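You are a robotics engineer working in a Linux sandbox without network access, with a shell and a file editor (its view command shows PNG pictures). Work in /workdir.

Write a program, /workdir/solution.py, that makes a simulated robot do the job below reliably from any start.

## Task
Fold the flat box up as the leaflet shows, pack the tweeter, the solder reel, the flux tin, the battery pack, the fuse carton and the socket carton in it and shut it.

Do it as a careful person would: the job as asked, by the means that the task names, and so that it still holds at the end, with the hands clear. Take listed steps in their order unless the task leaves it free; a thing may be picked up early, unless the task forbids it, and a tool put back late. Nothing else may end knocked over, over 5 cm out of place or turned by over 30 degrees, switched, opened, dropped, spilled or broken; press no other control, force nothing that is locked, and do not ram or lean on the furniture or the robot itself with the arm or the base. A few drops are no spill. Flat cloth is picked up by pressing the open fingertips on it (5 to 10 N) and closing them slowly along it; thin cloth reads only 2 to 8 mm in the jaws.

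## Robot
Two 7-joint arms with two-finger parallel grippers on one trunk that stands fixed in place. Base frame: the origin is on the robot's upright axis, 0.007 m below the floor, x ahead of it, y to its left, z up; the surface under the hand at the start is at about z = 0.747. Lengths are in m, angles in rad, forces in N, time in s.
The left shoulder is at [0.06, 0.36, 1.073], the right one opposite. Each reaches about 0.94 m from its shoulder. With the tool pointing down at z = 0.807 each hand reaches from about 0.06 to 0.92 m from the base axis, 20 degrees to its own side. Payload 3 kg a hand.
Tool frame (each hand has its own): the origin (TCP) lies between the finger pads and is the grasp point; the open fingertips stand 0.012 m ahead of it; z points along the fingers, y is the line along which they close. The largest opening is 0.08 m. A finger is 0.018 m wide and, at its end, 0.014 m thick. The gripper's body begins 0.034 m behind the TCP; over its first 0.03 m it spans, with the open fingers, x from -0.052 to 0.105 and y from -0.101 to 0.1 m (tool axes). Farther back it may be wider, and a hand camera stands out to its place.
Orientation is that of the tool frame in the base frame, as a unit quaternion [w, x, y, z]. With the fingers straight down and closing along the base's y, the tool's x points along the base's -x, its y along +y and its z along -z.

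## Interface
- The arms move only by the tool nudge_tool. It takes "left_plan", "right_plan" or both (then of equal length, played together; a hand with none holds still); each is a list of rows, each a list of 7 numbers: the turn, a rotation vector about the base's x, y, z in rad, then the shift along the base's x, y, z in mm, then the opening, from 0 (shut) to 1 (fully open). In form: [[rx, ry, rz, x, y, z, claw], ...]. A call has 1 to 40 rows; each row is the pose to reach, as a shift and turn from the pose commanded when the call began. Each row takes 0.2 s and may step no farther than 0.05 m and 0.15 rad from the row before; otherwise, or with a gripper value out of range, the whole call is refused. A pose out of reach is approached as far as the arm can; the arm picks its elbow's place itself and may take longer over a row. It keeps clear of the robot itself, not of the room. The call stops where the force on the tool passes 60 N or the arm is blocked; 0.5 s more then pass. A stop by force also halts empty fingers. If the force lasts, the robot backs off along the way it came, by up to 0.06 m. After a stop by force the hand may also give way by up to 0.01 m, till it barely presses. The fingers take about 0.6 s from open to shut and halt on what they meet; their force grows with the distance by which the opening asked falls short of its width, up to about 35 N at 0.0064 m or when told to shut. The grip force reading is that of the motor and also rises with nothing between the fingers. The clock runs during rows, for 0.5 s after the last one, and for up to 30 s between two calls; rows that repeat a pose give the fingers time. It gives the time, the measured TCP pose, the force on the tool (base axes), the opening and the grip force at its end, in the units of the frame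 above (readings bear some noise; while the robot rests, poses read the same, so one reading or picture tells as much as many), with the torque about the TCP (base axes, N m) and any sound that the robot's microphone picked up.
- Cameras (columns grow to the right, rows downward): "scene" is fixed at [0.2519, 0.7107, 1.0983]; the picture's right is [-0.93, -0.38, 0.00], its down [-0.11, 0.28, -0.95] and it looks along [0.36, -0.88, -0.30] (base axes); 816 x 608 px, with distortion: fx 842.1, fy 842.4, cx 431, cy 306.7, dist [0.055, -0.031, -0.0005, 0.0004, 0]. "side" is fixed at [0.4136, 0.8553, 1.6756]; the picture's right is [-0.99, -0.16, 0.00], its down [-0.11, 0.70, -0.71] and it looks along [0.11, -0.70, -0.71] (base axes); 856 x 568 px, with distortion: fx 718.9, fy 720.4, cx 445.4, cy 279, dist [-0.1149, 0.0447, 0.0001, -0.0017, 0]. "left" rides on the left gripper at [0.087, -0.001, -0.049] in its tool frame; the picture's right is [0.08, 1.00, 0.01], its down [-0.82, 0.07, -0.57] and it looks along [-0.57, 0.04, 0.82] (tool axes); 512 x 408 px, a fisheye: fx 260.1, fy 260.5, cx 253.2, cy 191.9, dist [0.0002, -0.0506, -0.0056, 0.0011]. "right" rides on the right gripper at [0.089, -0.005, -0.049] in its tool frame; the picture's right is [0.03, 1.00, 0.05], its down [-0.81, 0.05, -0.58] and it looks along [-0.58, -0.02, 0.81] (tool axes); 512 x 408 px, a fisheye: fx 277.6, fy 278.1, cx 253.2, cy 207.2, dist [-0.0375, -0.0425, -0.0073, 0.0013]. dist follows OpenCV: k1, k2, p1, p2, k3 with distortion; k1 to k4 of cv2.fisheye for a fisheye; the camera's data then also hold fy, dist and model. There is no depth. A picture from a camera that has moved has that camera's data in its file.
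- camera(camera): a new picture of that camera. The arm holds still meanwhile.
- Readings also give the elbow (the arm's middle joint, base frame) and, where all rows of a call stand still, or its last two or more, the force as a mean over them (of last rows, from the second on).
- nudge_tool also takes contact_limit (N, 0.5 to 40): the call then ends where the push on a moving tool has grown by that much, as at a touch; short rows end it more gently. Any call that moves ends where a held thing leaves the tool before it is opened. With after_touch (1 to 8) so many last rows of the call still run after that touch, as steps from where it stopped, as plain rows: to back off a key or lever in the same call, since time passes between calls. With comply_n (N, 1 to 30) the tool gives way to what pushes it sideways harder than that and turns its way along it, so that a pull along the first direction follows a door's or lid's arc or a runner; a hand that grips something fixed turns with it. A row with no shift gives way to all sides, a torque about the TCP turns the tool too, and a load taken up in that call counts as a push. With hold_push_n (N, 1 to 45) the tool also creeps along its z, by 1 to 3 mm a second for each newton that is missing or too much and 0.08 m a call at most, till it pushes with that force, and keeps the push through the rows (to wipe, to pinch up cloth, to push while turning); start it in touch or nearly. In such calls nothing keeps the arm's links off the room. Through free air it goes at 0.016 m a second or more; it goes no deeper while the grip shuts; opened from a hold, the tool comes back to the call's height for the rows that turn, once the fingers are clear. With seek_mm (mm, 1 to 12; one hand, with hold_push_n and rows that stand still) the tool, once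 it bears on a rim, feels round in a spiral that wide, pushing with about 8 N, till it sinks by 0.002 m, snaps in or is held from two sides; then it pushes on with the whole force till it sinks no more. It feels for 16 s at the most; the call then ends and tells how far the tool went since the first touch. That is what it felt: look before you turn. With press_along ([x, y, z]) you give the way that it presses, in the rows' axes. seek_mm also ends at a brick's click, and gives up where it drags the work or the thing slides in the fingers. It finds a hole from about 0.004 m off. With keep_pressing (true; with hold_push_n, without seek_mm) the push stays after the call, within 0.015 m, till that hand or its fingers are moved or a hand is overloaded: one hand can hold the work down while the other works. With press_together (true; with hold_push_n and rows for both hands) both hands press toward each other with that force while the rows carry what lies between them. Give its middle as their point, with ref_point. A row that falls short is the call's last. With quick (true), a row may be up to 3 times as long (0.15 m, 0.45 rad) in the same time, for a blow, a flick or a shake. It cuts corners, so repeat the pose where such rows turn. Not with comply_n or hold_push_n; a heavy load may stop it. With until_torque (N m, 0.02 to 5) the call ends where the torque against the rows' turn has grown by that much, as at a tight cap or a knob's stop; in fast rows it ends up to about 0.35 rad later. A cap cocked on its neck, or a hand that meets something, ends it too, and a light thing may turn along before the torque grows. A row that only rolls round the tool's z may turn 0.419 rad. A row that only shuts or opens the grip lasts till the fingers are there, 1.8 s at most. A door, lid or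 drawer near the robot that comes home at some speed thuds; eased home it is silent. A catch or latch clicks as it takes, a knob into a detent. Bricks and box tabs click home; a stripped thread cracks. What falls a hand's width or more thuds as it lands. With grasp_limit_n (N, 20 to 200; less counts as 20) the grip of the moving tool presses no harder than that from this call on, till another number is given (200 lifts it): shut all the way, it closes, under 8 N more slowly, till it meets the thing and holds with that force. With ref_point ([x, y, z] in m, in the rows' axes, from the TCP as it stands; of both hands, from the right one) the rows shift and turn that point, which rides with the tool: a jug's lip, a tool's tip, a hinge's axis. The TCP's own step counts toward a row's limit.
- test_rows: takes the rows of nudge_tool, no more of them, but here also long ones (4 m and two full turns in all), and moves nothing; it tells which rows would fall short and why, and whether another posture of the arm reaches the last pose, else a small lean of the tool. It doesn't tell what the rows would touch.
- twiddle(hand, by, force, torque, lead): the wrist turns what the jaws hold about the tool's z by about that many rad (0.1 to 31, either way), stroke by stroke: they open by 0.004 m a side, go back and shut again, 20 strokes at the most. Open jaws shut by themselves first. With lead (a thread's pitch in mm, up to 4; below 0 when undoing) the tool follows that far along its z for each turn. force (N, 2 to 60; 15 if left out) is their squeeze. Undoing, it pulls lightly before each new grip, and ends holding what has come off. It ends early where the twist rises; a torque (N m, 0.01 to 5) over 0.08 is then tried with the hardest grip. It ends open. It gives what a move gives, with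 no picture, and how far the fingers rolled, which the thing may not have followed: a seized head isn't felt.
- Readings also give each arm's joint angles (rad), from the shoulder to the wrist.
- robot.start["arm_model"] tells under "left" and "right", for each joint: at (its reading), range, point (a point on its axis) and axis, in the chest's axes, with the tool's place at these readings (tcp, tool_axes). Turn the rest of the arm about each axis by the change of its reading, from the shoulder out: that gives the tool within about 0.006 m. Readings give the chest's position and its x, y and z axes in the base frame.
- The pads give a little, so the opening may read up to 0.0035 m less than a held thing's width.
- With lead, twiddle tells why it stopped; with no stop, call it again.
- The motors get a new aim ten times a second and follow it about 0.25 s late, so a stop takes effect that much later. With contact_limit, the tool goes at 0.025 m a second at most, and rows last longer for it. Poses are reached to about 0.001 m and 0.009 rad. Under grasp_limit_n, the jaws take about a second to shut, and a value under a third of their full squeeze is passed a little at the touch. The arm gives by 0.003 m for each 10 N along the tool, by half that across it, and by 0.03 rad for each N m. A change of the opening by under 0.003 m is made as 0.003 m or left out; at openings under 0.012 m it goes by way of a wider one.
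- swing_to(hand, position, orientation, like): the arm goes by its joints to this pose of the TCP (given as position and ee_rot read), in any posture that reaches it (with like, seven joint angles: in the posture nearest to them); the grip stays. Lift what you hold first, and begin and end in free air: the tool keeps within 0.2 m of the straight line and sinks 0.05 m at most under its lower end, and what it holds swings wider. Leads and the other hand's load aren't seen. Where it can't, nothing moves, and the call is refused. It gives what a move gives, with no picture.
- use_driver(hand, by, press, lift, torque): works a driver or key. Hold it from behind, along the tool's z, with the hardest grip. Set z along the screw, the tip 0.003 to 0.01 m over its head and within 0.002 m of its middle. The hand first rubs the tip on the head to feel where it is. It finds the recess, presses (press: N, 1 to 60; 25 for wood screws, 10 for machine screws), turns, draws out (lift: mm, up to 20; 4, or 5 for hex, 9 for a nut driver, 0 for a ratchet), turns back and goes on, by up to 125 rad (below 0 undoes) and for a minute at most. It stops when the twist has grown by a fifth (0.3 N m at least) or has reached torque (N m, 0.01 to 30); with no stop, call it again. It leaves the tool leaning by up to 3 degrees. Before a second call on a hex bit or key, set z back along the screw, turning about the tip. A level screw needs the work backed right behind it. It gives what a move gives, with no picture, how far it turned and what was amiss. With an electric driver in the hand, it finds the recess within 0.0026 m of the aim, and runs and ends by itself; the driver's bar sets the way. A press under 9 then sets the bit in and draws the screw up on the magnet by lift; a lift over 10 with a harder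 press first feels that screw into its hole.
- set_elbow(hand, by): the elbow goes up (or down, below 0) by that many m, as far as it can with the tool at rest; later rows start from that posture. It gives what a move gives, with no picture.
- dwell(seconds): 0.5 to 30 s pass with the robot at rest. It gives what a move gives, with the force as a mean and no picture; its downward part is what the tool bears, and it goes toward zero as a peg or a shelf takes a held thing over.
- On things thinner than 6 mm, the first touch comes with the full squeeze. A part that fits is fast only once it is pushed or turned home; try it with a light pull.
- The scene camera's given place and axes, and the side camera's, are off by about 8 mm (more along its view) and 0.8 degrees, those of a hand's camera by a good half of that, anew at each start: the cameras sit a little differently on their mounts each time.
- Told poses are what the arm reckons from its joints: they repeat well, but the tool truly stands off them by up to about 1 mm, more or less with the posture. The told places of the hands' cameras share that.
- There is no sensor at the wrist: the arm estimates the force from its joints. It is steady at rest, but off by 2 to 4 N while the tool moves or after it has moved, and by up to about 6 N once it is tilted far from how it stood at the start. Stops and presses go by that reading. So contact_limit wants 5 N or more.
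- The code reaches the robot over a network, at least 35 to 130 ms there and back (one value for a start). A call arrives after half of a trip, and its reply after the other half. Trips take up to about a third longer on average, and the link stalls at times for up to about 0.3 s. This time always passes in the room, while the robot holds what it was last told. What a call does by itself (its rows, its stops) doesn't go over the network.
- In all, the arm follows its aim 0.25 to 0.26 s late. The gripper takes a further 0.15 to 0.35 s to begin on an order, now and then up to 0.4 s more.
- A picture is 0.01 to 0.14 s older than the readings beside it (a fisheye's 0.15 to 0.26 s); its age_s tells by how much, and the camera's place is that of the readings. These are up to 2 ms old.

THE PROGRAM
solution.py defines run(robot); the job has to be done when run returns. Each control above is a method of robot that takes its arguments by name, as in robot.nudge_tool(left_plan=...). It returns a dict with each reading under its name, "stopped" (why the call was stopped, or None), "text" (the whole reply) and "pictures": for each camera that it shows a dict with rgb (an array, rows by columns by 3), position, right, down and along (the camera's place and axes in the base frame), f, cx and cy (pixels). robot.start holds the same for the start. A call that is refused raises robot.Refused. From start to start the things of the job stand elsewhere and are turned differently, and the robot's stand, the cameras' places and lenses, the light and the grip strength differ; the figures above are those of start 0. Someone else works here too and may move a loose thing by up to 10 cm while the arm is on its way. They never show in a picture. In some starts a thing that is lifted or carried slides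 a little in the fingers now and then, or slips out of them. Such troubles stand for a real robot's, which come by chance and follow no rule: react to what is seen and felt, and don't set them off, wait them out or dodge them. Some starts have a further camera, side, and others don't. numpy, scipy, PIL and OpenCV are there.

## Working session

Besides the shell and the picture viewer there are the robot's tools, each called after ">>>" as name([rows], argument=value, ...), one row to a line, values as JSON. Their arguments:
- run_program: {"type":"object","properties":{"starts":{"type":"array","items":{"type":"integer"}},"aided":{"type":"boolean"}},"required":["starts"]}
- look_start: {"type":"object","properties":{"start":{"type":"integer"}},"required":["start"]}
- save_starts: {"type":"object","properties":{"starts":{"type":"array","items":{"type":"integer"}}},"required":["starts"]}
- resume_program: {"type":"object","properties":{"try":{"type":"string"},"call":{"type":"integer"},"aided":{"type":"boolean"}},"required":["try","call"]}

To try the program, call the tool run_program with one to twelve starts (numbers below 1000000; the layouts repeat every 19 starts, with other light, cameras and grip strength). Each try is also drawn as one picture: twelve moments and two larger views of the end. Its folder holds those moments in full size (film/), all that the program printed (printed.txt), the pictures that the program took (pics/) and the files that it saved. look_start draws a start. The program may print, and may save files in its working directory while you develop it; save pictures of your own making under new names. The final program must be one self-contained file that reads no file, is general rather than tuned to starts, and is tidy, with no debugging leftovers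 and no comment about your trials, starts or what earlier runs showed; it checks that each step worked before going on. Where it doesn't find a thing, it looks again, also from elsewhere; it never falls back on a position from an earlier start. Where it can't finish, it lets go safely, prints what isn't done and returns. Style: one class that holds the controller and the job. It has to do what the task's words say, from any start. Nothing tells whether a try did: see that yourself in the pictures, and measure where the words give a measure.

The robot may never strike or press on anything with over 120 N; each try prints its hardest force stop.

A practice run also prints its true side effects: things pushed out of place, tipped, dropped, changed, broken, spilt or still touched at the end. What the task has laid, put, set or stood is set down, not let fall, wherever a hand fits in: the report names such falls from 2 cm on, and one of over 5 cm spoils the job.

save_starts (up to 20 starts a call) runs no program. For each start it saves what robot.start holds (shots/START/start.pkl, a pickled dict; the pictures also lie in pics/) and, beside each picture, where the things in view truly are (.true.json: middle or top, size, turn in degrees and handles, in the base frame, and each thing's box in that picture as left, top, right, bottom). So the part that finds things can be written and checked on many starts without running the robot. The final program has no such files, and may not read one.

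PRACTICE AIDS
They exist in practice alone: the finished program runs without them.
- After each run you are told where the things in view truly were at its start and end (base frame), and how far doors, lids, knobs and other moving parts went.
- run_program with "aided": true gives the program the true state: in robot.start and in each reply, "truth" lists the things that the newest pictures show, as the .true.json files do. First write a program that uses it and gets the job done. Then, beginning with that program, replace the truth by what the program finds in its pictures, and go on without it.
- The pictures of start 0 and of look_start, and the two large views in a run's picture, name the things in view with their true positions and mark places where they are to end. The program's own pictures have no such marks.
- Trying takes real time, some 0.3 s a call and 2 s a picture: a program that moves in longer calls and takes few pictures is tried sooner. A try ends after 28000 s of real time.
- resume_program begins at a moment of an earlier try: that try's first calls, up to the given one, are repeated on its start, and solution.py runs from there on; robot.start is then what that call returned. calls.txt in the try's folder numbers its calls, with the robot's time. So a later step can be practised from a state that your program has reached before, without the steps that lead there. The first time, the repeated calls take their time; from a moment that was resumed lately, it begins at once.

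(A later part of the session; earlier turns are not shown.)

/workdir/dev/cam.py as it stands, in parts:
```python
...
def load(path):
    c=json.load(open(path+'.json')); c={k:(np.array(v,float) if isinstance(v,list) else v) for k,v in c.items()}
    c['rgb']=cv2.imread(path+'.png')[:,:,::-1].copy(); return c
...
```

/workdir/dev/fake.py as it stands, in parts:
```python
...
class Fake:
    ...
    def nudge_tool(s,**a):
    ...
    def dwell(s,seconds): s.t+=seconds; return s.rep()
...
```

>>> resume_program(try="074_start5", call=74)

```text
start 5: the program ran to its end; ended at 248 s after 90 calls; force stops 0; side effects: none; picture: runs/082_start5/film.png
truly, at the start (base frame, m): flat box middle [0.532, 0.061, 0.736], turned -176.0 degrees; tweeter middle [0.587, 0.359, 0.745], turned 160.0 degrees; flat box inside top [0.532, 0.059, 0.738], turned -176.0 degrees; solder reel middle [0.679, -0.215, 0.745], turned 140.0 degrees; flux tin middle [0.504, 0.292, 0.744], turned -41.0 degrees; battery pack middle [0.394, -0.275, 0.742], turned -67.0 degrees; fuse carton middle [0.61, 0.291, 0.744], turned -178.0 degrees; socket carton middle [0.552, -0.312, 0.744], turned 127.0 degrees; flat box lid flap middle [0.553, -0.236, 0.736], turned to 0.0 degrees (shut 90.0, open 0.0); flat box left lid wing middle [0.655, -0.137, 0.736], turned to 0.0 degrees (shut 90.0, open 0.0); flat box lid middle [0.546, -0.142, 0.736], turned to 0.0 degrees (shut 90.0, open 0.0); flat box left back ear middle [0.658, -0.034, 0.736], turned to 0.0 degrees (shut 90.0, open 0.0); flat box back wall middle [0.539, -0.043, 0.736], turned to -0.0 degrees (shut 90.0, open 0.0); flat box right lid wing middle [0.437, -0.152, 0.736], turned to 0.0 degrees (shut 90.0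, open 0.0); flat box inner wall middle [0.521, 0.216, 0.736], turned to 0.0 degrees (shut 90.0, open 0.0); flat box wall top middle [0.523, 0.191, 0.736], turned to -0.0 degrees (shut 90.0, open 0.0)
truly, at the end (base frame, m): flat box middle [0.534, 0.059, 0.736], turned -176.0 degrees; tweeter middle [0.587, 0.359, 0.745], turned 160.0 degrees; flat box inside top [0.534, 0.057, 0.738], turned -176.0 degrees; solder reel middle [0.692, -0.296, 0.745], turned 115.0 degrees; flux tin middle [0.502, 0.34, 0.744], turned -35.0 degrees; battery pack middle [0.396, -0.274, 0.742], turned -68.0 degrees; fuse carton middle [0.61, 0.291, 0.744], turned -178.0 degrees; socket carton middle [0.552, -0.312, 0.744], turned 127.0 degrees; flat box right lid wing middle [0.44, -0.155, 0.736], turned to 0.0 degrees (shut 90.0, open 0.0); flat box lid flap middle [0.556, -0.238, 0.736], turned to 0.0 degrees (shut 90.0, open 0.0); flat box lid middle [0.549, -0.144, 0.736], turned to -0.0 degrees (shut 90.0, open 0.0); flat box right back ear middle [0.423, -0.053, 0.736], turned to 0.0 degrees (shut 90.0, open 0.0); flat box back wall middle [0.542, -0.045, 0.736], turned to 0.0 degrees (shut 90.0, open 0.0); flat box left lid wing middle [0.658, -0.139, 0.736], turned to -0.0 degrees (shut 90.0, open 0.0); flat box inner wall middle [0.523, 0.214, 0.736], turned to -0.0 degrees (shut 90.0, open 0.0); flat box wall top middle [0.525, 0.189, 0.736], turned to 0.0 degrees (shut 90.0, open 0.0)
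truly, parts that move: flat box lid flap turns from 90 (shut) to 0 (open) degrees: 0 at the start, 0 to 0 on the way, 0 at the end; flat box left lid wing turns from 90 (shut) to 0 (open) degrees: 0 at the start, 0 to 0 on the way, -0 at the end; flat box lid turns from 90 (shut) to 0 (open) degrees: 0 at the start, 0 to 0 on the way, -0 at the end; flat box left back ear turns from 90 (shut) to 0 (open) degrees: 0 at the start, 0 to 0 on the way, 0 at the end; flat box back wall turns from 90 (shut) to 0 (open) degrees: -0 at the start, -0 to -0 on the way, 0 at the end; flat box right lid wing turns from 90 (shut) to 0 (open) degrees: 0 at the start, 0 to 0 on the way, 0 at the end; flat box inner wall turns from 90 (shut) to 0 (open) degrees: 0 at the start, 0 to 0 on the way, -0 at the end; flat box wall top turns from 90 (shut) to 0 (open) degrees: -0 at the start, -0 to -0 on the way, 0 at the end
air 40.00:40.2/0.1 40.00:40.2/0.0 40.00:39.8/0.0 40.00:39.8/0.0 40.00:39.8/0.0 40.00:39.8/0.1 40.00:39.8/0.1 40.00:39.8/0.0 40.00:39.8/0.0 40.00:39.8/0.0 40.00:39.8/0.1 40.00:39.8/0.1
air up 40.00:39.8/0.1 40.00:39.8/0.1 40.00:39.8/0.0 40.00:40.0/0.1 40.00:40.0/0.0 40.00:40.5/0.0
small 39.50:40.5/0.0 39.00:40.5/0.0 38.50:37.4/0.1 38.00:37.4/0.0 37.50:37.4/0.1 37.00:37.4/0.1 36.50:37.4/0.0 36.00:37.4/0.1 35.50:34.6/0.0 35.00:34.6/0.2
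ramp 39.50:41.4/0.0
31.90:31.5/0.1 31.80:31.4/0.0 31.70:31.4/0.1 31.60:31.4/0.1 31.50:31.4/0.1 31.40:31.4/0.2 31.30:31.4/0.4 31.20:31.4/0.2 31.10:31.4/0.5 31.00:31.4/0.0 30.90:31.4/1.1 30.80:31.4/0.3 30.70:33.4/2.6 30.60:31.0/15.1
31.90:31.8/0.1 31.80:31.8/0.0 31.70:31.8/0.1 31.60:31.8/0.1 31.50:31.8/0.1 31.40:31.8/0.0 31.30:31.4/0.1 31.20:31.4/0.0 31.10:31.4/0.0 31.00:31.4/0.2 30.90:30.7/29.1
31.90:31.7/0.0 31.80:31.7/0.1 31.70:31.7/0.0 31.60:31.7/0.0 31.50:31.7/0.0 31.40:31.7/0.0 31.30:31.7/0.0 31.20:31.7/0.1 31.10:31.4/0.7 31.00:31.4/0.8 30.90:31.4/0.2 30.80:31.0/17.6
31.90:31.4/0.0 31.80:31.4/0.1 31.70:31.4/0.1 31.60:31.4/0.0 31.50:31.4/0.1 31.40:31.8/0.1 31.30:31.4/1.2 31.20:31.4/1.2 31.10:31.4/0.2 31.00:31.4/0.0 30.90:30.7/29.1
31.90:31.7/0.1 31.80:32.2/0.2 31.70:31.4/0.1 31.60:31.4/0.1 31.50:31.4/0.2 31.40:31.4/0.0 31.30:31.4/0.0 31.20:31.4/0.1 31.10:31.4/0.1 31.00:31.4/0.1 30.90:30.7/29.5
```

```bash
cd /workdir && cat > solution.py <<'E'
import numpy as np
def run(robot):
    def n(ws,dz=0,**k): return robot.nudge_tool(right_plan=[[0,0,0,0,0,dz,w/80] for w in ws],**k)
    def z(x): return [round(t['centre'][2]*1000) for t in x.get('truth',[]) if t['name']=='battery pack']
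    for rep in range(4):
        out=[]
        for w in np.arange(31.7,30.3,-.07):
            n([w+4]*3,grasp_limit_n=200); x=n([w]*8); F=x['right_gripper_force']
            y=n([w]*3,8); n([w]*3,-8)
            out.append(f"{w:.2f}:{F:.1f}/{y['right_gripper_force']:.1f}{z(y)}")
            if F>10: break
        print(*out)
    n([45])
E
```

```text
(no output)
```

>>> resume_program(try="074_start5", call=74, aided=true)

```text
start 5: the program ran to its end; ended at 498 s after 241 calls; force stops 0; side effects: none; picture: runs/083_start5/film.png
truly, at the start (base frame, m): flat box middle [0.532, 0.061, 0.736], turned -176.0 degrees; tweeter middle [0.587, 0.359, 0.745], turned 160.0 degrees; flat box inside top [0.532, 0.059, 0.738], turned -176.0 degrees; solder reel middle [0.679, -0.215, 0.745], turned 140.0 degrees; flux tin middle [0.504, 0.292, 0.744], turned -41.0 degrees; battery pack middle [0.394, -0.275, 0.742], turned -67.0 degrees; fuse carton middle [0.61, 0.291, 0.744], turned -178.0 degrees; socket carton middle [0.552, -0.312, 0.744], turned 127.0 degrees; flat box lid flap middle [0.553, -0.236, 0.736], turned to 0.0 degrees (shut 90.0, open 0.0); flat box left lid wing middle [0.655, -0.137, 0.736], turned to 0.0 degrees (shut 90.0, open 0.0); flat box lid middle [0.546, -0.142, 0.736], turned to 0.0 degrees (shut 90.0, open 0.0); flat box left back ear middle [0.658, -0.034, 0.736], turned to 0.0 degrees (shut 90.0, open 0.0); flat box back wall middle [0.539, -0.043, 0.736], turned to -0.0 degrees (shut 90.0, open 0.0); flat box right lid wing middle [0.437, -0.152, 0.736], turned to 0.0 degrees (shut 90.0, open 0.0); flat box inner wall middle [0.521, 0.216, 0.736], turned to 0.0 degrees (shut 90.0, open 0.0); flat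 box wall top middle [0.523, 0.191, 0.736], turned to -0.0 degrees (shut 90.0, open 0.0)
truly, at the end (base frame, m): flat box middle [0.534, 0.059, 0.736], turned -176.0 degrees; tweeter middle [0.587, 0.359, 0.745], turned 160.0 degrees; flat box inside top [0.534, 0.057, 0.738], turned -176.0 degrees; solder reel middle [0.692, -0.296, 0.745], turned 115.0 degrees; flux tin middle [0.502, 0.34, 0.744], turned -35.0 degrees; battery pack middle [0.395, -0.276, 0.742], turned -68.0 degrees; fuse carton middle [0.61, 0.291, 0.744], turned -178.0 degrees; socket carton middle [0.552, -0.312, 0.744], turned 127.0 degrees; flat box right lid wing middle [0.44, -0.155, 0.736], turned to 0.0 degrees (shut 90.0, open 0.0); flat box lid flap middle [0.556, -0.238, 0.736], turned to 0.0 degrees (shut 90.0, open 0.0); flat box lid middle [0.549, -0.144, 0.736], turned to -0.0 degrees (shut 90.0, open 0.0); flat box right back ear middle [0.423, -0.053, 0.736], turned to 0.0 degrees (shut 90.0, open 0.0); flat box back wall middle [0.542, -0.045, 0.736], turned to 0.0 degrees (shut 90.0, open 0.0); flat box left lid wing middle [0.658, -0.139, 0.736], turned to -0.0 degrees (shut 90.0, open 0.0); flat box inner wall middle [0.523, 0.214, 0.736], turned to -0.0 degrees (shut 90.0, open 0.0); flat box wall top middle [0.525, 0.189, 0.736], turned to 0.0 degrees (shut 90.0, open 0.0)
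truly, parts that move: flat box lid flap turns from 90 (shut) to 0 (open) degrees: 0 at the start, 0 to 0 on the way, 0 at the end; flat box left lid wing turns from 90 (shut) to 0 (open) degrees: 0 at the start, 0 to 0 on the way, -0 at the end; flat box lid turns from 90 (shut) to 0 (open) degrees: 0 at the start, 0 to 0 on the way, -0 at the end; flat box left back ear turns from 90 (shut) to 0 (open) degrees: 0 at the start, 0 to 0 on the way, 0 at the end; flat box back wall turns from 90 (shut) to 0 (open) degrees: -0 at the start, -0 to -0 on the way, 0 at the end; flat box right lid wing turns from 90 (shut) to 0 (open) degrees: 0 at the start, 0 to 0 on the way, 0 at the end; flat box inner wall turns from 90 (shut) to 0 (open) degrees: 0 at the start, 0 to 0 on the way, -0 at the end; flat box wall top turns from 90 (shut) to 0 (open) degrees: -0 at the start, -0 to -0 on the way, 0 at the end
31.70:0.0/0.0[742] 31.63:0.1/0.1[742] 31.56:0.6/0.4[744] 31.49:0.0/0.0[742] 31.42:0.0/0.1[742] 31.35:0.0/0.0[742] 31.28:0.1/0.0[742] 31.21:0.1/0.1[742] 31.14:0.1/0.0[742] 31.07:0.1/0.0[742] 31.00:0.0/0.0[742] 30.93:0.1/0.1[742] 30.86:0.0/0.0[742] 30.79:2.7/3.1[750] 30.72:30.4/30.6[750]
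31.70:0.0/0.1[742] 31.63:0.0/0.0[742] 31.56:0.1/0.1[742] 31.49:0.0/0.1[742] 31.42:0.1/0.1[742] 31.35:0.1/0.1[742] 31.28:0.0/0.1[742] 31.21:0.0/0.0[742] 31.14:1.4/1.4[750] 31.07:0.4/0.2[742] 31.00:0.0/0.0[742] 30.93:0.2/0.0[742] 30.86:0.1/0.0[742] 30.79:3.7/2.7[750] 30.72:30.1/30.1[750]
31.70:0.1/0.1[742] 31.63:0.1/0.2[742] 31.56:0.1/0.1[742] 31.49:0.1/0.0[742] 31.42:0.1/0.1[742] 31.35:0.1/0.1[742] 31.28:0.0/0.1[742] 31.21:0.1/0.2[742] 31.14:1.9/1.6[750] 31.07:0.6/0.3[742] 31.00:0.1/0.2[742] 30.93:0.1/0.1[742] 30.86:0.0/0.2[742] 30.79:2.1/2.4[750] 30.72:29.7/29.0[750]
31.70:0.0/0.1[742] 31.63:0.1/0.1[742] 31.56:0.0/0.0[742] 31.49:0.1/0.1[742] 31.42:0.0/0.1[742] 31.35:0.1/0.0[742] 31.28:0.0/0.2[742] 31.21:1.6/1.8[749] 31.14:0.4/0.1[742] 31.07:0.1/0.0[742] 31.00:0.0/0.0[742] 30.93:0.2/0.0[742] 30.86:0.1/0.1[742] 30.79:2.9/2.7[750] 30.72:30.3/30.7[750]
```

```bash
cd /workdir && cat > solution.py <<'E'
import numpy as np
def run(robot):
    def n(ws,dz=0,**k): return robot.nudge_tool(right_plan=[[0,0,0,0,0,dz,w/80] for w in ws],**k)
    n([0]*3,grasp_limit_n=20)
    for rep in range(4):
        out=[]
        for w in np.arange(30.90,30.3,-.0125):
            x=n([w+4]*4+[w]*4,grasp_limit_n=(200,20)[rep//2]); F=x['right_gripper_force']
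            y=robot.dwell(seconds=3)
            out.append(f"{w:.3f}:{F:.1f}/{y['right_gripper_force']:.1f}")
            if y['right_gripper_force']>15: break
        print(*out)
    n([45])
E
```

```text
(no output)
```

>>> resume_program(try="074_start5", call=74)

```text
start 5: the program ran to its end; ended at 334 s after 66 calls; force stops 0; side effects: none; picture: runs/084_start5/film.png
truly, at the start (base frame, m): flat box middle [0.532, 0.061, 0.736], turned -176.0 degrees; tweeter middle [0.587, 0.359, 0.745], turned 160.0 degrees; flat box inside top [0.532, 0.059, 0.738], turned -176.0 degrees; solder reel middle [0.679, -0.215, 0.745], turned 140.0 degrees; flux tin middle [0.504, 0.292, 0.744], turned -41.0 degrees; battery pack middle [0.394, -0.275, 0.742], turned -67.0 degrees; fuse carton middle [0.61, 0.291, 0.744], turned -178.0 degrees; socket carton middle [0.552, -0.312, 0.744], turned 127.0 degrees; flat box lid flap middle [0.553, -0.236, 0.736], turned to 0.0 degrees (shut 90.0, open 0.0); flat box left lid wing middle [0.655, -0.137, 0.736], turned to 0.0 degrees (shut 90.0, open 0.0); flat box lid middle [0.546, -0.142, 0.736], turned to 0.0 degrees (shut 90.0, open 0.0); flat box left back ear middle [0.658, -0.034, 0.736], turned to 0.0 degrees (shut 90.0, open 0.0); flat box back wall middle [0.539, -0.043, 0.736], turned to -0.0 degrees (shut 90.0, open 0.0); flat box right lid wing middle [0.437, -0.152, 0.736], turned to 0.0 degrees (shut 90.0, open 0.0); flat box inner wall middle [0.521, 0.216, 0.736], turned to 0.0 degrees (shut 90.0, open 0.0); flat box wall top middle [0.523, 0.191, 0.736], turned to -0.0 degrees (shut 90.0, open 0.0)
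truly, at the end (base frame, m): flat box middle [0.534, 0.059, 0.736], turned -176.0 degrees; tweeter middle [0.587, 0.359, 0.745], turned 160.0 degrees; flat box inside top [0.534, 0.057, 0.738], turned -176.0 degrees; solder reel middle [0.692, -0.296, 0.745], turned 115.0 degrees; flux tin middle [0.502, 0.34, 0.744], turned -35.0 degrees; battery pack middle [0.395, -0.274, 0.742], turned -68.0 degrees; fuse carton middle [0.61, 0.291, 0.744], turned -178.0 degrees; socket carton middle [0.552, -0.312, 0.744], turned 127.0 degrees; flat box right lid wing middle [0.44, -0.155, 0.736], turned to 0.0 degrees (shut 90.0, open 0.0); flat box lid flap middle [0.556, -0.238, 0.736], turned to 0.0 degrees (shut 90.0, open 0.0); flat box lid middle [0.549, -0.144, 0.736], turned to -0.0 degrees (shut 90.0, open 0.0); flat box right back ear middle [0.423, -0.053, 0.736], turned to 0.0 degrees (shut 90.0, open 0.0); flat box back wall middle [0.542, -0.045, 0.736], turned to 0.0 degrees (shut 90.0, open 0.0); flat box left lid wing middle [0.658, -0.139, 0.736], turned to -0.0 degrees (shut 90.0, open 0.0); flat box inner wall middle [0.523, 0.214, 0.736], turned to -0.0 degrees (shut 90.0, open 0.0); flat box wall top middle [0.525, 0.189, 0.736], turned to 0.0 degrees (shut 90.0, open 0.0)
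truly, parts that move: flat box lid flap turns from 90 (shut) to 0 (open) degrees: 0 at the start, 0 to 0 on the way, 0 at the end; flat box left lid wing turns from 90 (shut) to 0 (open) degrees: 0 at the start, 0 to 0 on the way, -0 at the end; flat box lid turns from 90 (shut) to 0 (open) degrees: 0 at the start, 0 to 0 on the way, -0 at the end; flat box left back ear turns from 90 (shut) to 0 (open) degrees: 0 at the start, 0 to 0 on the way, 0 at the end; flat box back wall turns from 90 (shut) to 0 (open) degrees: -0 at the start, -0 to -0 on the way, 0 at the end; flat box right lid wing turns from 90 (shut) to 0 (open) degrees: 0 at the start, 0 to 0 on the way, 0 at the end; flat box inner wall turns from 90 (shut) to 0 (open) degrees: 0 at the start, 0 to 0 on the way, -0 at the end; flat box wall top turns from 90 (shut) to 0 (open) degrees: -0 at the start, -0 to -0 on the way, 0 at the end
30.900:1.3/1.1 30.887:0.0/0.1 30.875:0.1/0.1 30.863:0.0/0.0 30.850:0.0/0.1 30.838:3.1/3.2 30.825:0.7/0.3 30.813:29.3/29.6
30.900:1.8/1.7 30.887:0.3/0.6 30.875:0.0/0.1 30.863:0.1/0.0 30.850:0.1/0.0 30.838:2.3/2.4 30.825:0.1/0.5 30.813:30.3/30.6
30.900:2.1/2.1 30.887:0.9/0.5 30.875:0.0/0.0 30.863:0.0/0.0 30.850:0.0/0.1 30.838:3.0/2.4 30.825:0.0/0.7 30.813:30.7/30.8
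30.900:1.9/1.5 30.887:0.1/0.1 30.875:0.1/0.0 30.863:0.0/0.1 30.850:0.0/0.0 30.838:3.0/2.7 30.825:0.1/0.0 30.813:28.8/30.0
```

```bash
cd /workdir && cat > solution.py <<'E'
import numpy as np
from scipy.spatial.transform import Rotation as Ro
def run(robot):
    def n(ws,dz=0,r=(0,0,0),**k): return robot.nudge_tool(right_plan=[[*r,0,0,dz,w/80] for w in ws],**k)
    def z(x): return [round(t['centre'][2]*1000)-742 for t in x.get('truth',[]) if t['name']=='battery pack']
    x=n([0]*3,grasp_limit_n=20); w_,*q=x['right_ee_rot']; T=Ro.from_quat([*q,w_]).as_matrix()
    for w in (31.2,31.0,30.9,30.85,30.838,30.825,30.813,30.79):
        print(w,*[f"{n([w+4]*4+[w]*4)['right_gripper_force']:.1f}" for _ in range(7)])
    for name,axis,a in(('roll',T[:,0],.1),('roll',T[:,0],.25),):
        n([45]*3); n([45]*3,1.5,(axis*a/2).tolist()); n([45]*3,1.5,(axis*a/2).tolist()); out=[]
        for w in np.arange(34.5,30.9,-.4):
            F=n([w+4]*4+[w]*4)['right_gripper_force']; y=n([w]*3,8); n([w]*3,-8)
            out.append(f"{w:.1f}:{F:.1f}/{y['right_gripper_force']:.1f}{z(y)}")
        print(name,a,*out); n([45]*3); n([45]*3,-1.5,(-axis*a/2).tolist()); n([45]*3,-1.5,(-axis*a/2).tolist())
    for a in(.05,.14):
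        out=[]
        for w in np.arange(33.5,30.9,-.4):
            n([0]*3); n([36]*3); n([36]*3,0,(0,0,a))
            F=n([w+4]*4+[w]*4)['right_gripper_force']; y=n([w]*3,8); n([w]*3,-8); n([36]*3); n([36]*3,0,(0,0,-a))
            out.append(f"{w:.1f}:{F:.1f}/{y['right_gripper_force']:.1f}{z(y)}")
        print('twist',a,*out)
    n([45])
E
```

```text
(no output)
```

>>> resume_program(try="074_start5", call=74, aided=true)

```text
start 5: the program ran to its end; ended at 550 s after 242 calls; force stops 0; side effects: none; picture: runs/085_start5/film.png
truly, at the start (base frame, m): flat box middle [0.532, 0.061, 0.736], turned -176.0 degrees; tweeter middle [0.587, 0.359, 0.745], turned 160.0 degrees; flat box inside top [0.532, 0.059, 0.738], turned -176.0 degrees; solder reel middle [0.679, -0.215, 0.745], turned 140.0 degrees; flux tin middle [0.504, 0.292, 0.744], turned -41.0 degrees; battery pack middle [0.394, -0.275, 0.742], turned -67.0 degrees; fuse carton middle [0.61, 0.291, 0.744], turned -178.0 degrees; socket carton middle [0.552, -0.312, 0.744], turned 127.0 degrees; flat box lid flap middle [0.553, -0.236, 0.736], turned to 0.0 degrees (shut 90.0, open 0.0); flat box left lid wing middle [0.655, -0.137, 0.736], turned to 0.0 degrees (shut 90.0, open 0.0); flat box lid middle [0.546, -0.142, 0.736], turned to 0.0 degrees (shut 90.0, open 0.0); flat box left back ear middle [0.658, -0.034, 0.736], turned to 0.0 degrees (shut 90.0, open 0.0); flat box back wall middle [0.539, -0.043, 0.736], turned to -0.0 degrees (shut 90.0, open 0.0); flat box right lid wing middle [0.437, -0.152, 0.736], turned to 0.0 degrees (shut 90.0, open 0.0); flat box inner wall middle [0.521, 0.216, 0.736], turned to 0.0 degrees (shut 90.0, open 0.0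); flat box wall top middle [0.523, 0.191, 0.736], turned to -0.0 degrees (shut 90.0, open 0.0)
truly, at the end (base frame, m): flat box middle [0.534, 0.059, 0.736], turned -176.0 degrees; tweeter middle [0.587, 0.359, 0.745], turned 160.0 degrees; flat box inside top [0.534, 0.057, 0.738], turned -176.0 degrees; solder reel middle [0.692, -0.296, 0.745], turned 115.0 degrees; flux tin middle [0.502, 0.34, 0.744], turned -35.0 degrees; battery pack middle [0.396, -0.275, 0.742], turned -60.0 degrees; fuse carton middle [0.61, 0.291, 0.744], turned -178.0 degrees; socket carton middle [0.552, -0.312, 0.744], turned 127.0 degrees; flat box right lid wing middle [0.44, -0.155, 0.736], turned to 0.0 degrees (shut 90.0, open 0.0); flat box lid flap middle [0.556, -0.238, 0.736], turned to 0.0 degrees (shut 90.0, open 0.0); flat box lid middle [0.549, -0.144, 0.736], turned to -0.0 degrees (shut 90.0, open 0.0); flat box right back ear middle [0.423, -0.053, 0.736], turned to 0.0 degrees (shut 90.0, open 0.0); flat box back wall middle [0.542, -0.045, 0.736], turned to 0.0 degrees (shut 90.0, open 0.0); flat box left lid wing middle [0.658, -0.139, 0.736], turned to -0.0 degrees (shut 90.0, open 0.0); flat box inner wall middle [0.523, 0.214, 0.736], turned to -0.0 degrees (shut 90.0, open 0.0); flat box wall top middle [0.525, 0.189, 0.736], turned to 0.0 degrees (shut 90.0, open 0.0)
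truly, parts that move: flat box lid flap turns from 90 (shut) to 0 (open) degrees: 0 at the start, 0 to 0 on the way, 0 at the end; flat box left lid wing turns from 90 (shut) to 0 (open) degrees: 0 at the start, 0 to 0 on the way, -0 at the end; flat box lid turns from 90 (shut) to 0 (open) degrees: 0 at the start, 0 to 0 on the way, -0 at the end; flat box left back ear turns from 90 (shut) to 0 (open) degrees: 0 at the start, 0 to 0 on the way, 0 at the end; flat box back wall turns from 90 (shut) to 0 (open) degrees: -0 at the start, -0 to -0 on the way, 0 at the end; flat box right lid wing turns from 90 (shut) to 0 (open) degrees: 0 at the start, 0 to 0 on the way, 0 at the end; flat box inner wall turns from 90 (shut) to 0 (open) degrees: 0 at the start, 0 to 0 on the way, -0 at the end; flat box wall top turns from 90 (shut) to 0 (open) degrees: -0 at the start, -0 to -0 on the way, 0 at the end
31.2 1.3 0.0 0.0 0.0 0.1 0.1 0.0
31.0 0.0 0.0 0.1 0.1 0.1 0.1 0.0
30.9 0.1 0.0 0.0 0.0 0.0 0.1 0.0
30.85 0.1 0.1 0.0 0.1 0.0 0.2 0.1
30.838 2.6 30.0 1.6 29.9 2.0 30.0 2.5
30.825 29.0 1.7 29.6 1.6 29.7 1.9 29.4
30.813 1.8 29.1 1.5 30.9 2.1 30.0 1.8
30.79 29.3 1.7 29.5 1.7 29.4 1.5 29.8
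roll 0.1 34.5:0.1/0.0[0] 34.1:0.0/0.0[0] 33.7:0.1/0.0[0] 33.3:0.1/0.1[0] 32.9:0.0/0.2[0] 32.5:0.1/0.0[0] 32.1:0.2/0.2[0] 31.7:0.6/0.0[0] 31.3:2.4/2.3[8] 30.9:29.7/30.1[8]
roll 0.25 34.5:0.3/0.0[0] 34.1:0.1/0.0[0] 33.7:0.1/0.1[0] 33.3:0.2/0.0[0] 32.9:0.3/0.0[0] 32.5:0.4/0.1[0] 32.1:29.4/29.4[8] 31.7:30.5/30.2[8] 31.3:17.9/17.9[8] 30.9:18.4/18.6[8]
twist 0.05 33.5:0.1/0.0[0] 33.1:0.0/0.1[0] 32.7:0.1/0.1[0] 32.3:1.1/0.0[0] 31.9:0.8/0.1[0] 31.5:8.7/8.7[8] 31.1:1.5/1.1[8]
twist 0.14 33.5:0.4/0.0[0] 33.1:0.2/0.0[0] 32.7:0.5/0.2[0] 32.3:0.5/0.0[0] 31.9:0.7/0.0[0] 31.5:0.6/0.1[0] 31.1:0.8/1.0[8]
```

```bash
cd /workdir/dev && python - <<'E'
import json,glob,numpy as np
N=('tweeter','solder reel','flux tin','battery pack','fuse carton','socket carton')
D=[]
for s in range(19):
    seen={}
    for f in glob.glob(f'/workdir/shots/{s}/**/*.true.json',recursive=True):
        d=json.load(open(f))
        L=d if isinstance(d,list) else [v for v in d.values() if isinstance(v,list)][0]
        for t in L:
            if t['name'] in N: seen[t['name']]=np.array(t['centre'])*1000
    o=[]
    for k,c in seen.items():
        far=np.hypot(c[0]-60,abs(c[1])+360); D.append(far); o.append(f'{k[:3]}({c[0]:.0f},{c[1]:.0f}){far:.0f}')
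    print(s,*o)
print(np.percentile(D,[10,25,50,75,90]))
E
```

```text
0 twe(661,-309)899 sol(635,259)845 flu(458,216)700 bat(785,122)871 fus(508,-397)880 soc(581,-432)948
1 twe(531,-247)768 sol(562,428)934 flu(453,-296)765 bat(378,327)757 fus(639,432)981 soc(649,-369)937
2 twe(420,284)738 sol(726,275)920 flu(607,236)809 bat(564,-469)970 fus(742,-351)985 soc(700,-451)1033
3 twe(592,393)922 sol(490,442)910 flu(684,-208)844 bat(442,356)812 fus(537,-282)800 soc(517,-361)854
4 twe(516,-364)856 sol(691,-284)902 flu(511,280)783 bat(456,167)659 fus(423,-327)777 soc(800,255)962
5 twe(587,359)891 sol(679,-215)845 flu(504,292)789 bat(394,-275)717 fus(610,291)852 soc(552,-312)833
6 twe(518,-490)966 sol(521,140)680 flu(355,-452)864 bat(656,144)781 fus(471,292)771 soc(631,-309)880
7 twe(615,296)859 sol(612,-340)891 flu(407,281)729 bat(527,-405)896 fus(494,-336)820 soc(591,402)929
8 twe(631,235)825 sol(512,-144)677 flu(809,163)914 bat(541,21)614 fus(910,-404)1143 soc(650,-462)1012
9 twe(583,394)918 sol(446,217)694 flu(429,-255)717 bat(397,442)870 fus(635,-397)951 soc(513,-426)907
10 twe(634,293)869 sol(556,183)735 flu(719,245)895 bat(444,-160)646 fus(495,-457)926 soc(757,-432)1055
11 twe(659,204)823 sol(591,192)766 flu(565,262)801 bat(666,-239)852 fus(346,-325)742 soc(595,-462)981
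12 twe(691,-343)945 sol(399,-420)850 flu(443,271)738 bat(520,-442)925 fus(712,135)819 soc(501,164)685
13 twe(694,-280)901 sol(801,329)1012 flu(443,279)745 bat(510,425)905 fus(558,-332)853 soc(635,-416)966
14 twe(489,66)605 sol(523,-246)763 flu(526,-443)928 bat(677,278)888 fus(585,302)845 soc(793,-330)1007
15 twe(507,227)738 sol(694,-443)1023 flu(763,136)860 bat(554,-494)987 fus(660,265)866 soc(500,-303)796
16 twe(629,-316)884 sol(476,327)803 flu(560,-401)911 bat(645,-414)970 fus(582,405)926 soc(407,272)721
17 twe(383,-386)813 sol(482,296)780 flu(770,231)924 bat(617,-356)907 fus(397,-219)670 soc(686,330)932
18 twe(490,313)799 sol(658,-327)911 flu(739,-335)972 bat(755,306)963 fus(659,330)914 soc(495,-378)857
[718.53601841 781.13581431 862.14489843 924.36363995 971.20341547]
```

```bash
cd /workdir && cat > solution.py <<'E'
import numpy as np,pickle
def run(robot):
    def n(ws,dz=0,r=(0,0,0),**k): return robot.nudge_tool(right_plan=[[*r,0,0,dz,w/80] for w in ws],**k)
    x=n([0]*3,grasp_limit_n=20); D=[]
    for w in (0,31.2,34,33,32,31.6,31.3,31.1,30.9,30.8,30.8,30.8,30.8,31.2):
        x=n([max(w,31)+4]*4+[w]*4); P=[robot.camera(camera='right')['pictures']['right']['rgb'] for _ in range(2)]
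        D.append((w,x['right_finger_gap']*1000,x['right_gripper_force'],np.mean(P,0).astype('f4')))
    pickle.dump(D,open('D.pkl','wb'))
    print(x['text'])
    n([45])
E
```

```text
(no output)
```

>>> resume_program(try="074_start5", call=74)

```text
start 5: the program ran to its end; ended at 157 s after 44 calls; force stops 0; side effects: none; picture: runs/086_start5/film.png
truly, at the start (base frame, m): flat box middle [0.532, 0.061, 0.736], turned -176.0 degrees; tweeter middle [0.587, 0.359, 0.745], turned 160.0 degrees; flat box inside top [0.532, 0.059, 0.738], turned -176.0 degrees; solder reel middle [0.679, -0.215, 0.745], turned 140.0 degrees; flux tin middle [0.504, 0.292, 0.744], turned -41.0 degrees; battery pack middle [0.394, -0.275, 0.742], turned -67.0 degrees; fuse carton middle [0.61, 0.291, 0.744], turned -178.0 degrees; socket carton middle [0.552, -0.312, 0.744], turned 127.0 degrees; flat box lid flap middle [0.553, -0.236, 0.736], turned to 0.0 degrees (shut 90.0, open 0.0); flat box left lid wing middle [0.655, -0.137, 0.736], turned to 0.0 degrees (shut 90.0, open 0.0); flat box lid middle [0.546, -0.142, 0.736], turned to 0.0 degrees (shut 90.0, open 0.0); flat box left back ear middle [0.658, -0.034, 0.736], turned to 0.0 degrees (shut 90.0, open 0.0); flat box back wall middle [0.539, -0.043, 0.736], turned to -0.0 degrees (shut 90.0, open 0.0); flat box right lid wing middle [0.437, -0.152, 0.736], turned to 0.0 degrees (shut 90.0, open 0.0); flat box inner wall middle [0.521, 0.216, 0.736], turned to 0.0 degrees (shut 90.0, open 0.0); flat box wall top middle [0.523, 0.191, 0.736], turned to -0.0 degrees (shut 90.0, open 0.0)
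truly, at the end (base frame, m): flat box middle [0.534, 0.059, 0.736], turned -176.0 degrees; tweeter middle [0.587, 0.359, 0.745], turned 160.0 degrees; flat box inside top [0.534, 0.057, 0.738], turned -176.0 degrees; solder reel middle [0.692, -0.296, 0.745], turned 115.0 degrees; flux tin middle [0.502, 0.34, 0.744], turned -35.0 degrees; battery pack middle [0.396, -0.274, 0.742], turned -68.0 degrees; fuse carton middle [0.61, 0.291, 0.744], turned -178.0 degrees; socket carton middle [0.552, -0.312, 0.744], turned 127.0 degrees; flat box right lid wing middle [0.44, -0.155, 0.736], turned to 0.0 degrees (shut 90.0, open 0.0); flat box lid flap middle [0.556, -0.238, 0.736], turned to 0.0 degrees (shut 90.0, open 0.0); flat box lid middle [0.549, -0.144, 0.736], turned to -0.0 degrees (shut 90.0, open 0.0); flat box right back ear middle [0.423, -0.053, 0.736], turned to 0.0 degrees (shut 90.0, open 0.0); flat box back wall middle [0.542, -0.045, 0.736], turned to 0.0 degrees (shut 90.0, open 0.0); flat box left lid wing middle [0.658, -0.139, 0.736], turned to -0.0 degrees (shut 90.0, open 0.0); flat box inner wall middle [0.523, 0.214, 0.736], turned to -0.0 degrees (shut 90.0, open 0.0); flat box wall top middle [0.525, 0.189, 0.736], turned to 0.0 degrees (shut 90.0, open 0.0)
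truly, parts that move: flat box lid flap turns from 90 (shut) to 0 (open) degrees: 0 at the start, 0 to 0 on the way, 0 at the end; flat box left lid wing turns from 90 (shut) to 0 (open) degrees: 0 at the start, 0 to 0 on the way, -0 at the end; flat box lid turns from 90 (shut) to 0 (open) degrees: 0 at the start, 0 to 0 on the way, -0 at the end; flat box left back ear turns from 90 (shut) to 0 (open) degrees: 0 at the start, 0 to 0 on the way, 0 at the end; flat box back wall turns from 90 (shut) to 0 (open) degrees: -0 at the start, -0 to -0 on the way, 0 at the end; flat box right lid wing turns from 90 (shut) to 0 (open) degrees: 0 at the start, 0 to 0 on the way, 0 at the end; flat box inner wall turns from 90 (shut) to 0 (open) degrees: 0 at the start, 0 to 0 on the way, -0 at the end; flat box wall top turns from 90 (shut) to 0 (open) degrees: -0 at the start, -0 to -0 on the way, 0 at the end
clock: 155.5
left_position: [0.4369, 0.3419, 0.9972]
left_ee_rot: [0.0, 0.001, 1.0, 0.002]
left_contact_force: [-0.5, 1.5, 0.1]
left_mean force: [-0.56, 1.56, 0.15]
left_torque: [-0.18, -0.14, -0.09]
left_finger_gap: 0.0798
left_gripper_force: 0.0
left_joint angles: [-0.169, -0.431, 0.225, 2.71, 0.12, 0.855, -0.045]
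left_elbow: [0.005, 0.3322, 1.3941]
right_position: [0.3956, -0.2724, 0.7517]
right_ee_rot: [-0.001, 0.561, 0.828, 0.001]
right_contact_force: [-0.6, 0.0, 0.2]
right_mean force: [-0.59, -0.1, 0.24]
right_torque: [0.2, 0.13, 0.15]
right_finger_gap: 0.0314
right_gripper_force: 0.2
right_joint angles: [0.197, 0.339, -0.003, 2.815, -0.244, -0.012, 1.627]
right_elbow: [0.239, -0.325, 1.344]
right joints allow a turn about the tool's z of: [1.571, -6.109]
chest position: [-0.0, 0.0001, 1.073]
chest axes: [[1.0, 0.0, 0.0], [0.0, 1.0, 0.0], [0.0, 0.0, 1.0]]
```

```bash
cd /workdir/dev && python - <<'E'
import pickle,numpy as np,cv2
D=pickle.load(open('../runs/086_start5/D.pkl','rb'))
print([(w,round(g,1),F) for w,g,F,_ in D])
cv2.imwrite('a.png',cv2.resize(np.uint8(D[5][3])[200:408,130:390,::-1],None,fx=3,fy=3,interpolation=cv2.INTER_CUBIC))
E
```

```text
[(0, 30.9, 18.5), (31.2, 31.4, 1.6), (34, 34.2, 0.2), (33, 33.3, 0.0), (32, 32.3, 0.1), (31.6, 31.4, 0.5), (31.3, 31.4, 0.0), (31.1, 31.4, 0.1), (30.9, 31.4, 0.0), (30.8, 31.2, 2.6), (30.8, 31.4, 0.2), (30.8, 30.7, 30.2), (30.8, 31.4, 1.8), (31.2, 31.4, 0.2)]
```

View /workdir/dev/a.png

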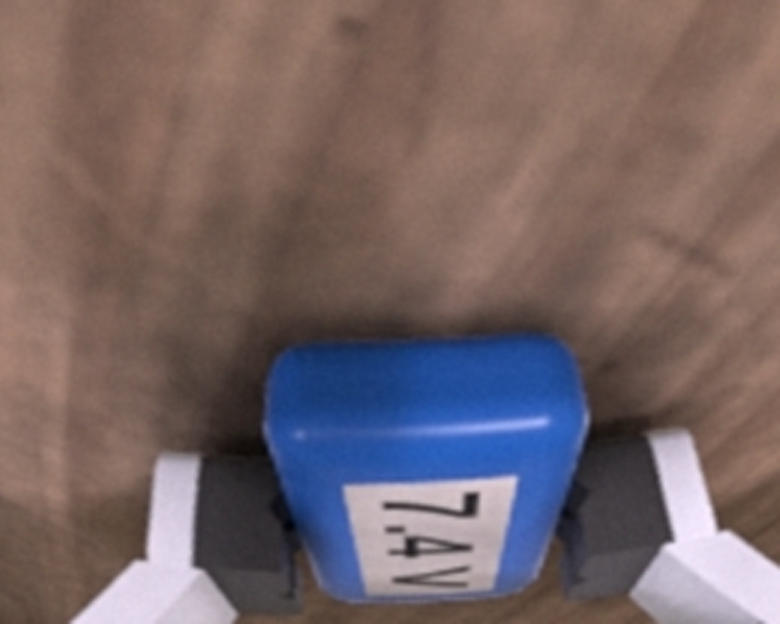

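```bash
cd /workdir/dev && python - <<'E'
import pickle,numpy as np,cv2
D=pickle.load(open('../runs/086_start5/D.pkl','rb'))
def edge(g,rows,c0,c1):
    out=[]
    for r in rows:
        p=g[r,c0:c1]; d=np.abs(np.diff(p)); k=d.argmax(); lo=max(k-2,0); w=d[lo:k+3]; out.append(c0+lo+(w*np.arange(len(w))).sum()/w.sum())
    return np.array(out)
ref=None
for w,gap,F,I in D:
    g=I.mean(2)
    l=edge(g,range(356,384),190,202).mean(); r=edge(g,range(348,376),342,356).mean()
    a=edge(g,range(366,392),240,256); b=edge(g,range(364,390),290,306)
    t=edge(g.T,range(250,280),355,364)
    v=np.array([l,r,r-l,(a.mean()+b.mean())/2,b.mean()-a.mean(),t.mean(),np.polyfit(np.arange(30),t,1)[0]*57])
    ref=v if ref is None else ref
    print(w,round(gap,1),F,np.round(v-ref,2))
E
```

```text
0 30.9 18.5 [0. 0. 0. 0. 0. 0. 0.]
31.2 31.4 1.6 [-0.5   0.56  1.06 -0.01 -0.07  0.01  0.03]
34 34.2 0.2 [-4.21  3.33  7.54  0.   -0.05  0.03 -0.15]
33 33.3 0.0 [-3.31  3.19  6.5   0.04 -0.05  0.05 -0.05]
32 32.3 0.1 [-2.02  1.93  3.95  0.01 -0.08  0.07  0.06]
31.6 31.4 0.5 [-0.55  0.65  1.2   0.01 -0.05  0.03 -0.1 ]
31.3 31.4 0.0 [-0.54  0.65  1.18 -0.01 -0.01  0.08 -0.02]
31.1 31.4 0.1 [-0.56  0.65  1.22 -0.02 -0.05  0.09  0.09]
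30.9 31.4 0.0 [-0.56  0.65  1.21 -0.01 -0.01  0.1   0.07]
30.8 31.2 2.6 [-0.45  0.49  0.94 -0.02 -0.05  0.04  0.04]
30.8 31.4 0.2 [-0.51  0.57  1.08 -0.02 -0.08  0.09 -0.06]
30.8 30.7 30.2 [ 0.29 -0.31 -0.61 -0.02 -0.02  0.14 -0.02]
30.8 31.4 1.8 [-0.5   0.55  1.05 -0.03 -0.07  0.15 -0.08]
31.2 31.4 0.2 [-0.55  0.58  1.13 -0.   -0.02  0.17 -0.06]
```

```bash
cd /workdir && cat > solution.py <<'E'
import numpy as np,pickle
def run(robot):
    def n(ws,dz=0,r=(0,0,0),**k): return robot.nudge_tool(right_plan=[[*r,0,0,dz,w/80] for w in ws],**k)
    rg=np.random.default_rng(0); D=[]
    for lim in (200,20):
        g=n([50]*4,grasp_limit_n=lim)['right_finger_gap']*1000
        for k in range(60):
            w=rg.uniform(40,42) if k%2==0 else rg.uniform(45.5,50)
            x=n([w]*4); D.append((lim,g,w,x['right_finger_gap']*1000)); g=D[-1][-1]
    pickle.dump(D,open('D.pkl','wb'))
E
```

```text
(no output)
```

>>> resume_program(try="074_start5", call=74)

```text
start 5: the program ran to its end; ended at 322 s after 122 calls; force stops 0; side effects: none; picture: runs/087_start5/film.png
truly, at the start (base frame, m): flat box middle [0.532, 0.061, 0.736], turned -176.0 degrees; tweeter middle [0.587, 0.359, 0.745], turned 160.0 degrees; flat box inside top [0.532, 0.059, 0.738], turned -176.0 degrees; solder reel middle [0.679, -0.215, 0.745], turned 140.0 degrees; flux tin middle [0.504, 0.292, 0.744], turned -41.0 degrees; battery pack middle [0.394, -0.275, 0.742], turned -67.0 degrees; fuse carton middle [0.61, 0.291, 0.744], turned -178.0 degrees; socket carton middle [0.552, -0.312, 0.744], turned 127.0 degrees; flat box lid flap middle [0.553, -0.236, 0.736], turned to 0.0 degrees (shut 90.0, open 0.0); flat box left lid wing middle [0.655, -0.137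, 0.736], turned to 0.0 degrees (shut 90.0, open 0.0); flat box lid middle [0.546, -0.142, 0.736], turned to 0.0 degrees (shut 90.0, open 0.0); flat box left back ear middle [0.658, -0.034, 0.736], turned to 0.0 degrees (shut 90.0, open 0.0); flat box back wall middle [0.539, -0.043, 0.736], turned to -0.0 degrees (shut 90.0, open 0.0); flat box right lid wing middle [0.437, -0.152, 0.736], turned to 0.0 degrees (shut 90.0, open 0.0); flat box inner wall middle [0.521, 0.216, 0.736], turned to 0.0 degrees (shut 90.0, open 0.0); flat box wall top middle [0.523, 0.191, 0.736], turned to -0.0 degrees (shut 90.0, open 0.0)
truly, at the end (base frame, m): flat box middle [0.534, 0.059, 0.736], turned -176.0 degrees; tweeter middle [0.587, 0.359, 0.745], turned 160.0 degrees; flat box inside top [0.534, 0.057, 0.738], turned -176.0 degrees; solder reel middle [0.692, -0.296, 0.745], turned 115.0 degrees; flux tin middle [0.502, 0.34, 0.744], turned -35.0 degrees; battery pack middle [0.394, -0.275, 0.742], turned -67.0 degrees; fuse carton middle [0.61, 0.291, 0.744], turned -178.0 degrees; socket carton middle [0.552, -0.312, 0.744], turned 127.0 degrees; flat box right lid wing middle [0.44, -0.155, 0.736], turned to 0.0 degrees (shut 90.0, open 0.0); flat box lid flap middle [0.556, -0.238, 0.736], turned to 0.0 degrees (shut 90.0, open 0.0); flat box lid middle [0.549, -0.144, 0.736], turned to -0.0 degrees (shut 90.0, open 0.0); flat box right back ear middle [0.423, -0.053, 0.736], turned to 0.0 degrees (shut 90.0, open 0.0); flat box back wall middle [0.542, -0.045, 0.736], turned to 0.0 degrees (shut 90.0, open 0.0); flat box left lid wing middle [0.658, -0.139, 0.736], turned to -0.0 degrees (shut 90.0, open 0.0); flat box inner wall middle [0.523, 0.214, 0.736], turned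 to -0.0 degrees (shut 90.0, open 0.0); flat box wall top middle [0.525, 0.189, 0.736], turned to 0.0 degrees (shut 90.0, open 0.0)
truly, parts that move: flat box lid flap turns from 90 (shut) to 0 (open) degrees: 0 at the start, 0 to 0 on the way, 0 at the end; flat box left lid wing turns from 90 (shut) to 0 (open) degrees: 0 at the start, 0 to 0 on the way, -0 at the end; flat box lid turns from 90 (shut) to 0 (open) degrees: 0 at the start, 0 to 0 on the way, -0 at the end; flat box left back ear turns from 90 (shut) to 0 (open) degrees: 0 at the start, 0 to 0 on the way, 0 at the end; flat box back wall turns from 90 (shut) to 0 (open) degrees: -0 at the start, -0 to -0 on the way, 0 at the end; flat box right lid wing turns from 90 (shut) to 0 (open) degrees: 0 at the start, 0 to 0 on the way, 0 at the end; flat box inner wall turns from 90 (shut) to 0 (open) degrees: 0 at the start, 0 to 0 on the way, -0 at the end; flat box wall top turns from 90 (shut) to 0 (open) degrees: -0 at the start, -0 to -0 on the way, 0 at the end
```

```bash
cd /workdir/dev && python - <<'E'
import pickle,numpy as np
D=np.array(pickle.load(open('../runs/087_start5/D.pkl','rb')))
for lim in (200,20):
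  for sg in (-1,1):
    d=D[(D[:,0]==lim)&(np.sign(D[:,2]-D[:,1])==sg)]
    d=d[np.argsort(abs(d[:,2]-d[:,1])%1)]
    print(lim,sg,' '.join(f'{abs(w-g):.2f}>{abs(e-g):.1f}' for _,g,w,e in d))
E
```

```text
200 -1 5.01>4.9 8.01>8.0 6.03>5.9 8.03>8.0 8.05>8.0 5.20>5.0 6.22>5.9 7.23>7.0 4.35>4.0 4.37>4.0 3.39>3.0 5.43>5.0 8.47>8.0 4.47>4.0 7.53>7.0 7.60>8.0 8.64>8.9 4.64>5.0 8.65>8.9 9.73>9.9 8.73>9.0 6.73>6.8 4.76>5.0 5.81>5.9 6.82>7.1 5.86>5.9 8.89>9.0 6.92>6.8 6.94>6.8 6.97>7.1
200 1 5.01>4.9 9.05>8.9 5.08>5.0 8.10>8.0 6.13>5.9 6.15>5.9 5.19>5.0 7.20>6.8 7.31>7.1 7.33>7.1 5.37>5.9 8.40>8.0 8.41>8.0 3.41>3.0 4.48>4.0 7.51>8.0 5.53>5.9 8.55>8.9 3.55>4.0 8.61>9.0 5.61>5.9 3.66>4.0 7.68>8.0 5.80>5.9 7.81>8.0 5.84>6.1 5.85>5.9 5.86>5.9 5.92>5.9 7.98>8.0
20 -1 5.10>4.9 4.12>4.0 7.15>7.4 9.17>9.6 9.27>9.2 4.28>4.0 6.28>6.0 9.29>9.0 9.30>9.0 4.34>4.0 4.36>4.0 6.46>5.9 9.57>9.9 7.57>5.9 7.58>7.6 7.60>6.1 7.64>6.1 8.64>9.0 9.72>10.0 8.72>9.0 6.74>7.0 8.80>9.2 7.80>7.6 6.81>7.1 7.82>9.0 8.87>9.0 7.90>8.0 5.92>5.9 5.94>6.0 7.97>7.8
20 1 4.00>4.0 6.01>6.0 8.07>8.0 9.09>9.2 9.14>9.0 8.18>8.0 9.20>9.2 8.24>8.0 8.26>8.0 9.28>9.0 5.29>5.0 8.29>8.0 6.31>6.1 7.33>7.1 5.37>5.0 6.42>6.1 8.60>9.0 9.69>9.9 2.73>2.9 5.77>6.0 3.77>4.0 7.81>8.0 6.81>7.1 7.86>8.0 7.91>8.0 5.94>6.0 5.95>6.1 8.98>9.2 8.99>9.0 4.00>4.0
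```

```bash
cd /workdir && cat > solution.py <<'E'
import numpy as np,pickle
def run(robot):
    def n(ws,dz=None,**k):
        x=robot.nudge_tool(right_plan=[[0,0,0,0,0,z,w/80] for w,z in zip(ws,dz or [0]*40)],**k); return round(x['right_finger_gap']*1000,1)
    def d(): return round(robot.dwell(seconds=1)['right_finger_gap']*1000,1)
    def series(tag,f,N=12):
        g=n([38]*3,grasp_limit_n=200); o=[g]
        for _ in range(N): f(38); o.append(d())
        print(tag,*o)
    series('a8',lambda g:n([g+8]*2+[g]*3,grasp_limit_n=20))
    series('a12',lambda g:n([g+12]*2+[g]*3,grasp_limit_n=20))
    series('b1',lambda g:n([g+8,g,g],[1.5,0,0]))
    series('b3',lambda g:n([g+8,g]*4,[1.5,0]*4))
    series('b3s',lambda g:n([g+4,g]*4,[1.5,0]*4))
    series('bq',lambda g:n([g+8,g]*4,[1.5,0]*4,quick=True))
    n([60]*3,[20,40,40])
    series('open',lambda g:n([80]*3+[g]*3),4)
    series('shut',lambda g:n([0]*3+[g]*3),4)
    series('shut20',lambda g:n([0]*3+[g]*3,grasp_limit_n=20),4)
E
```

```text
(no output)
```

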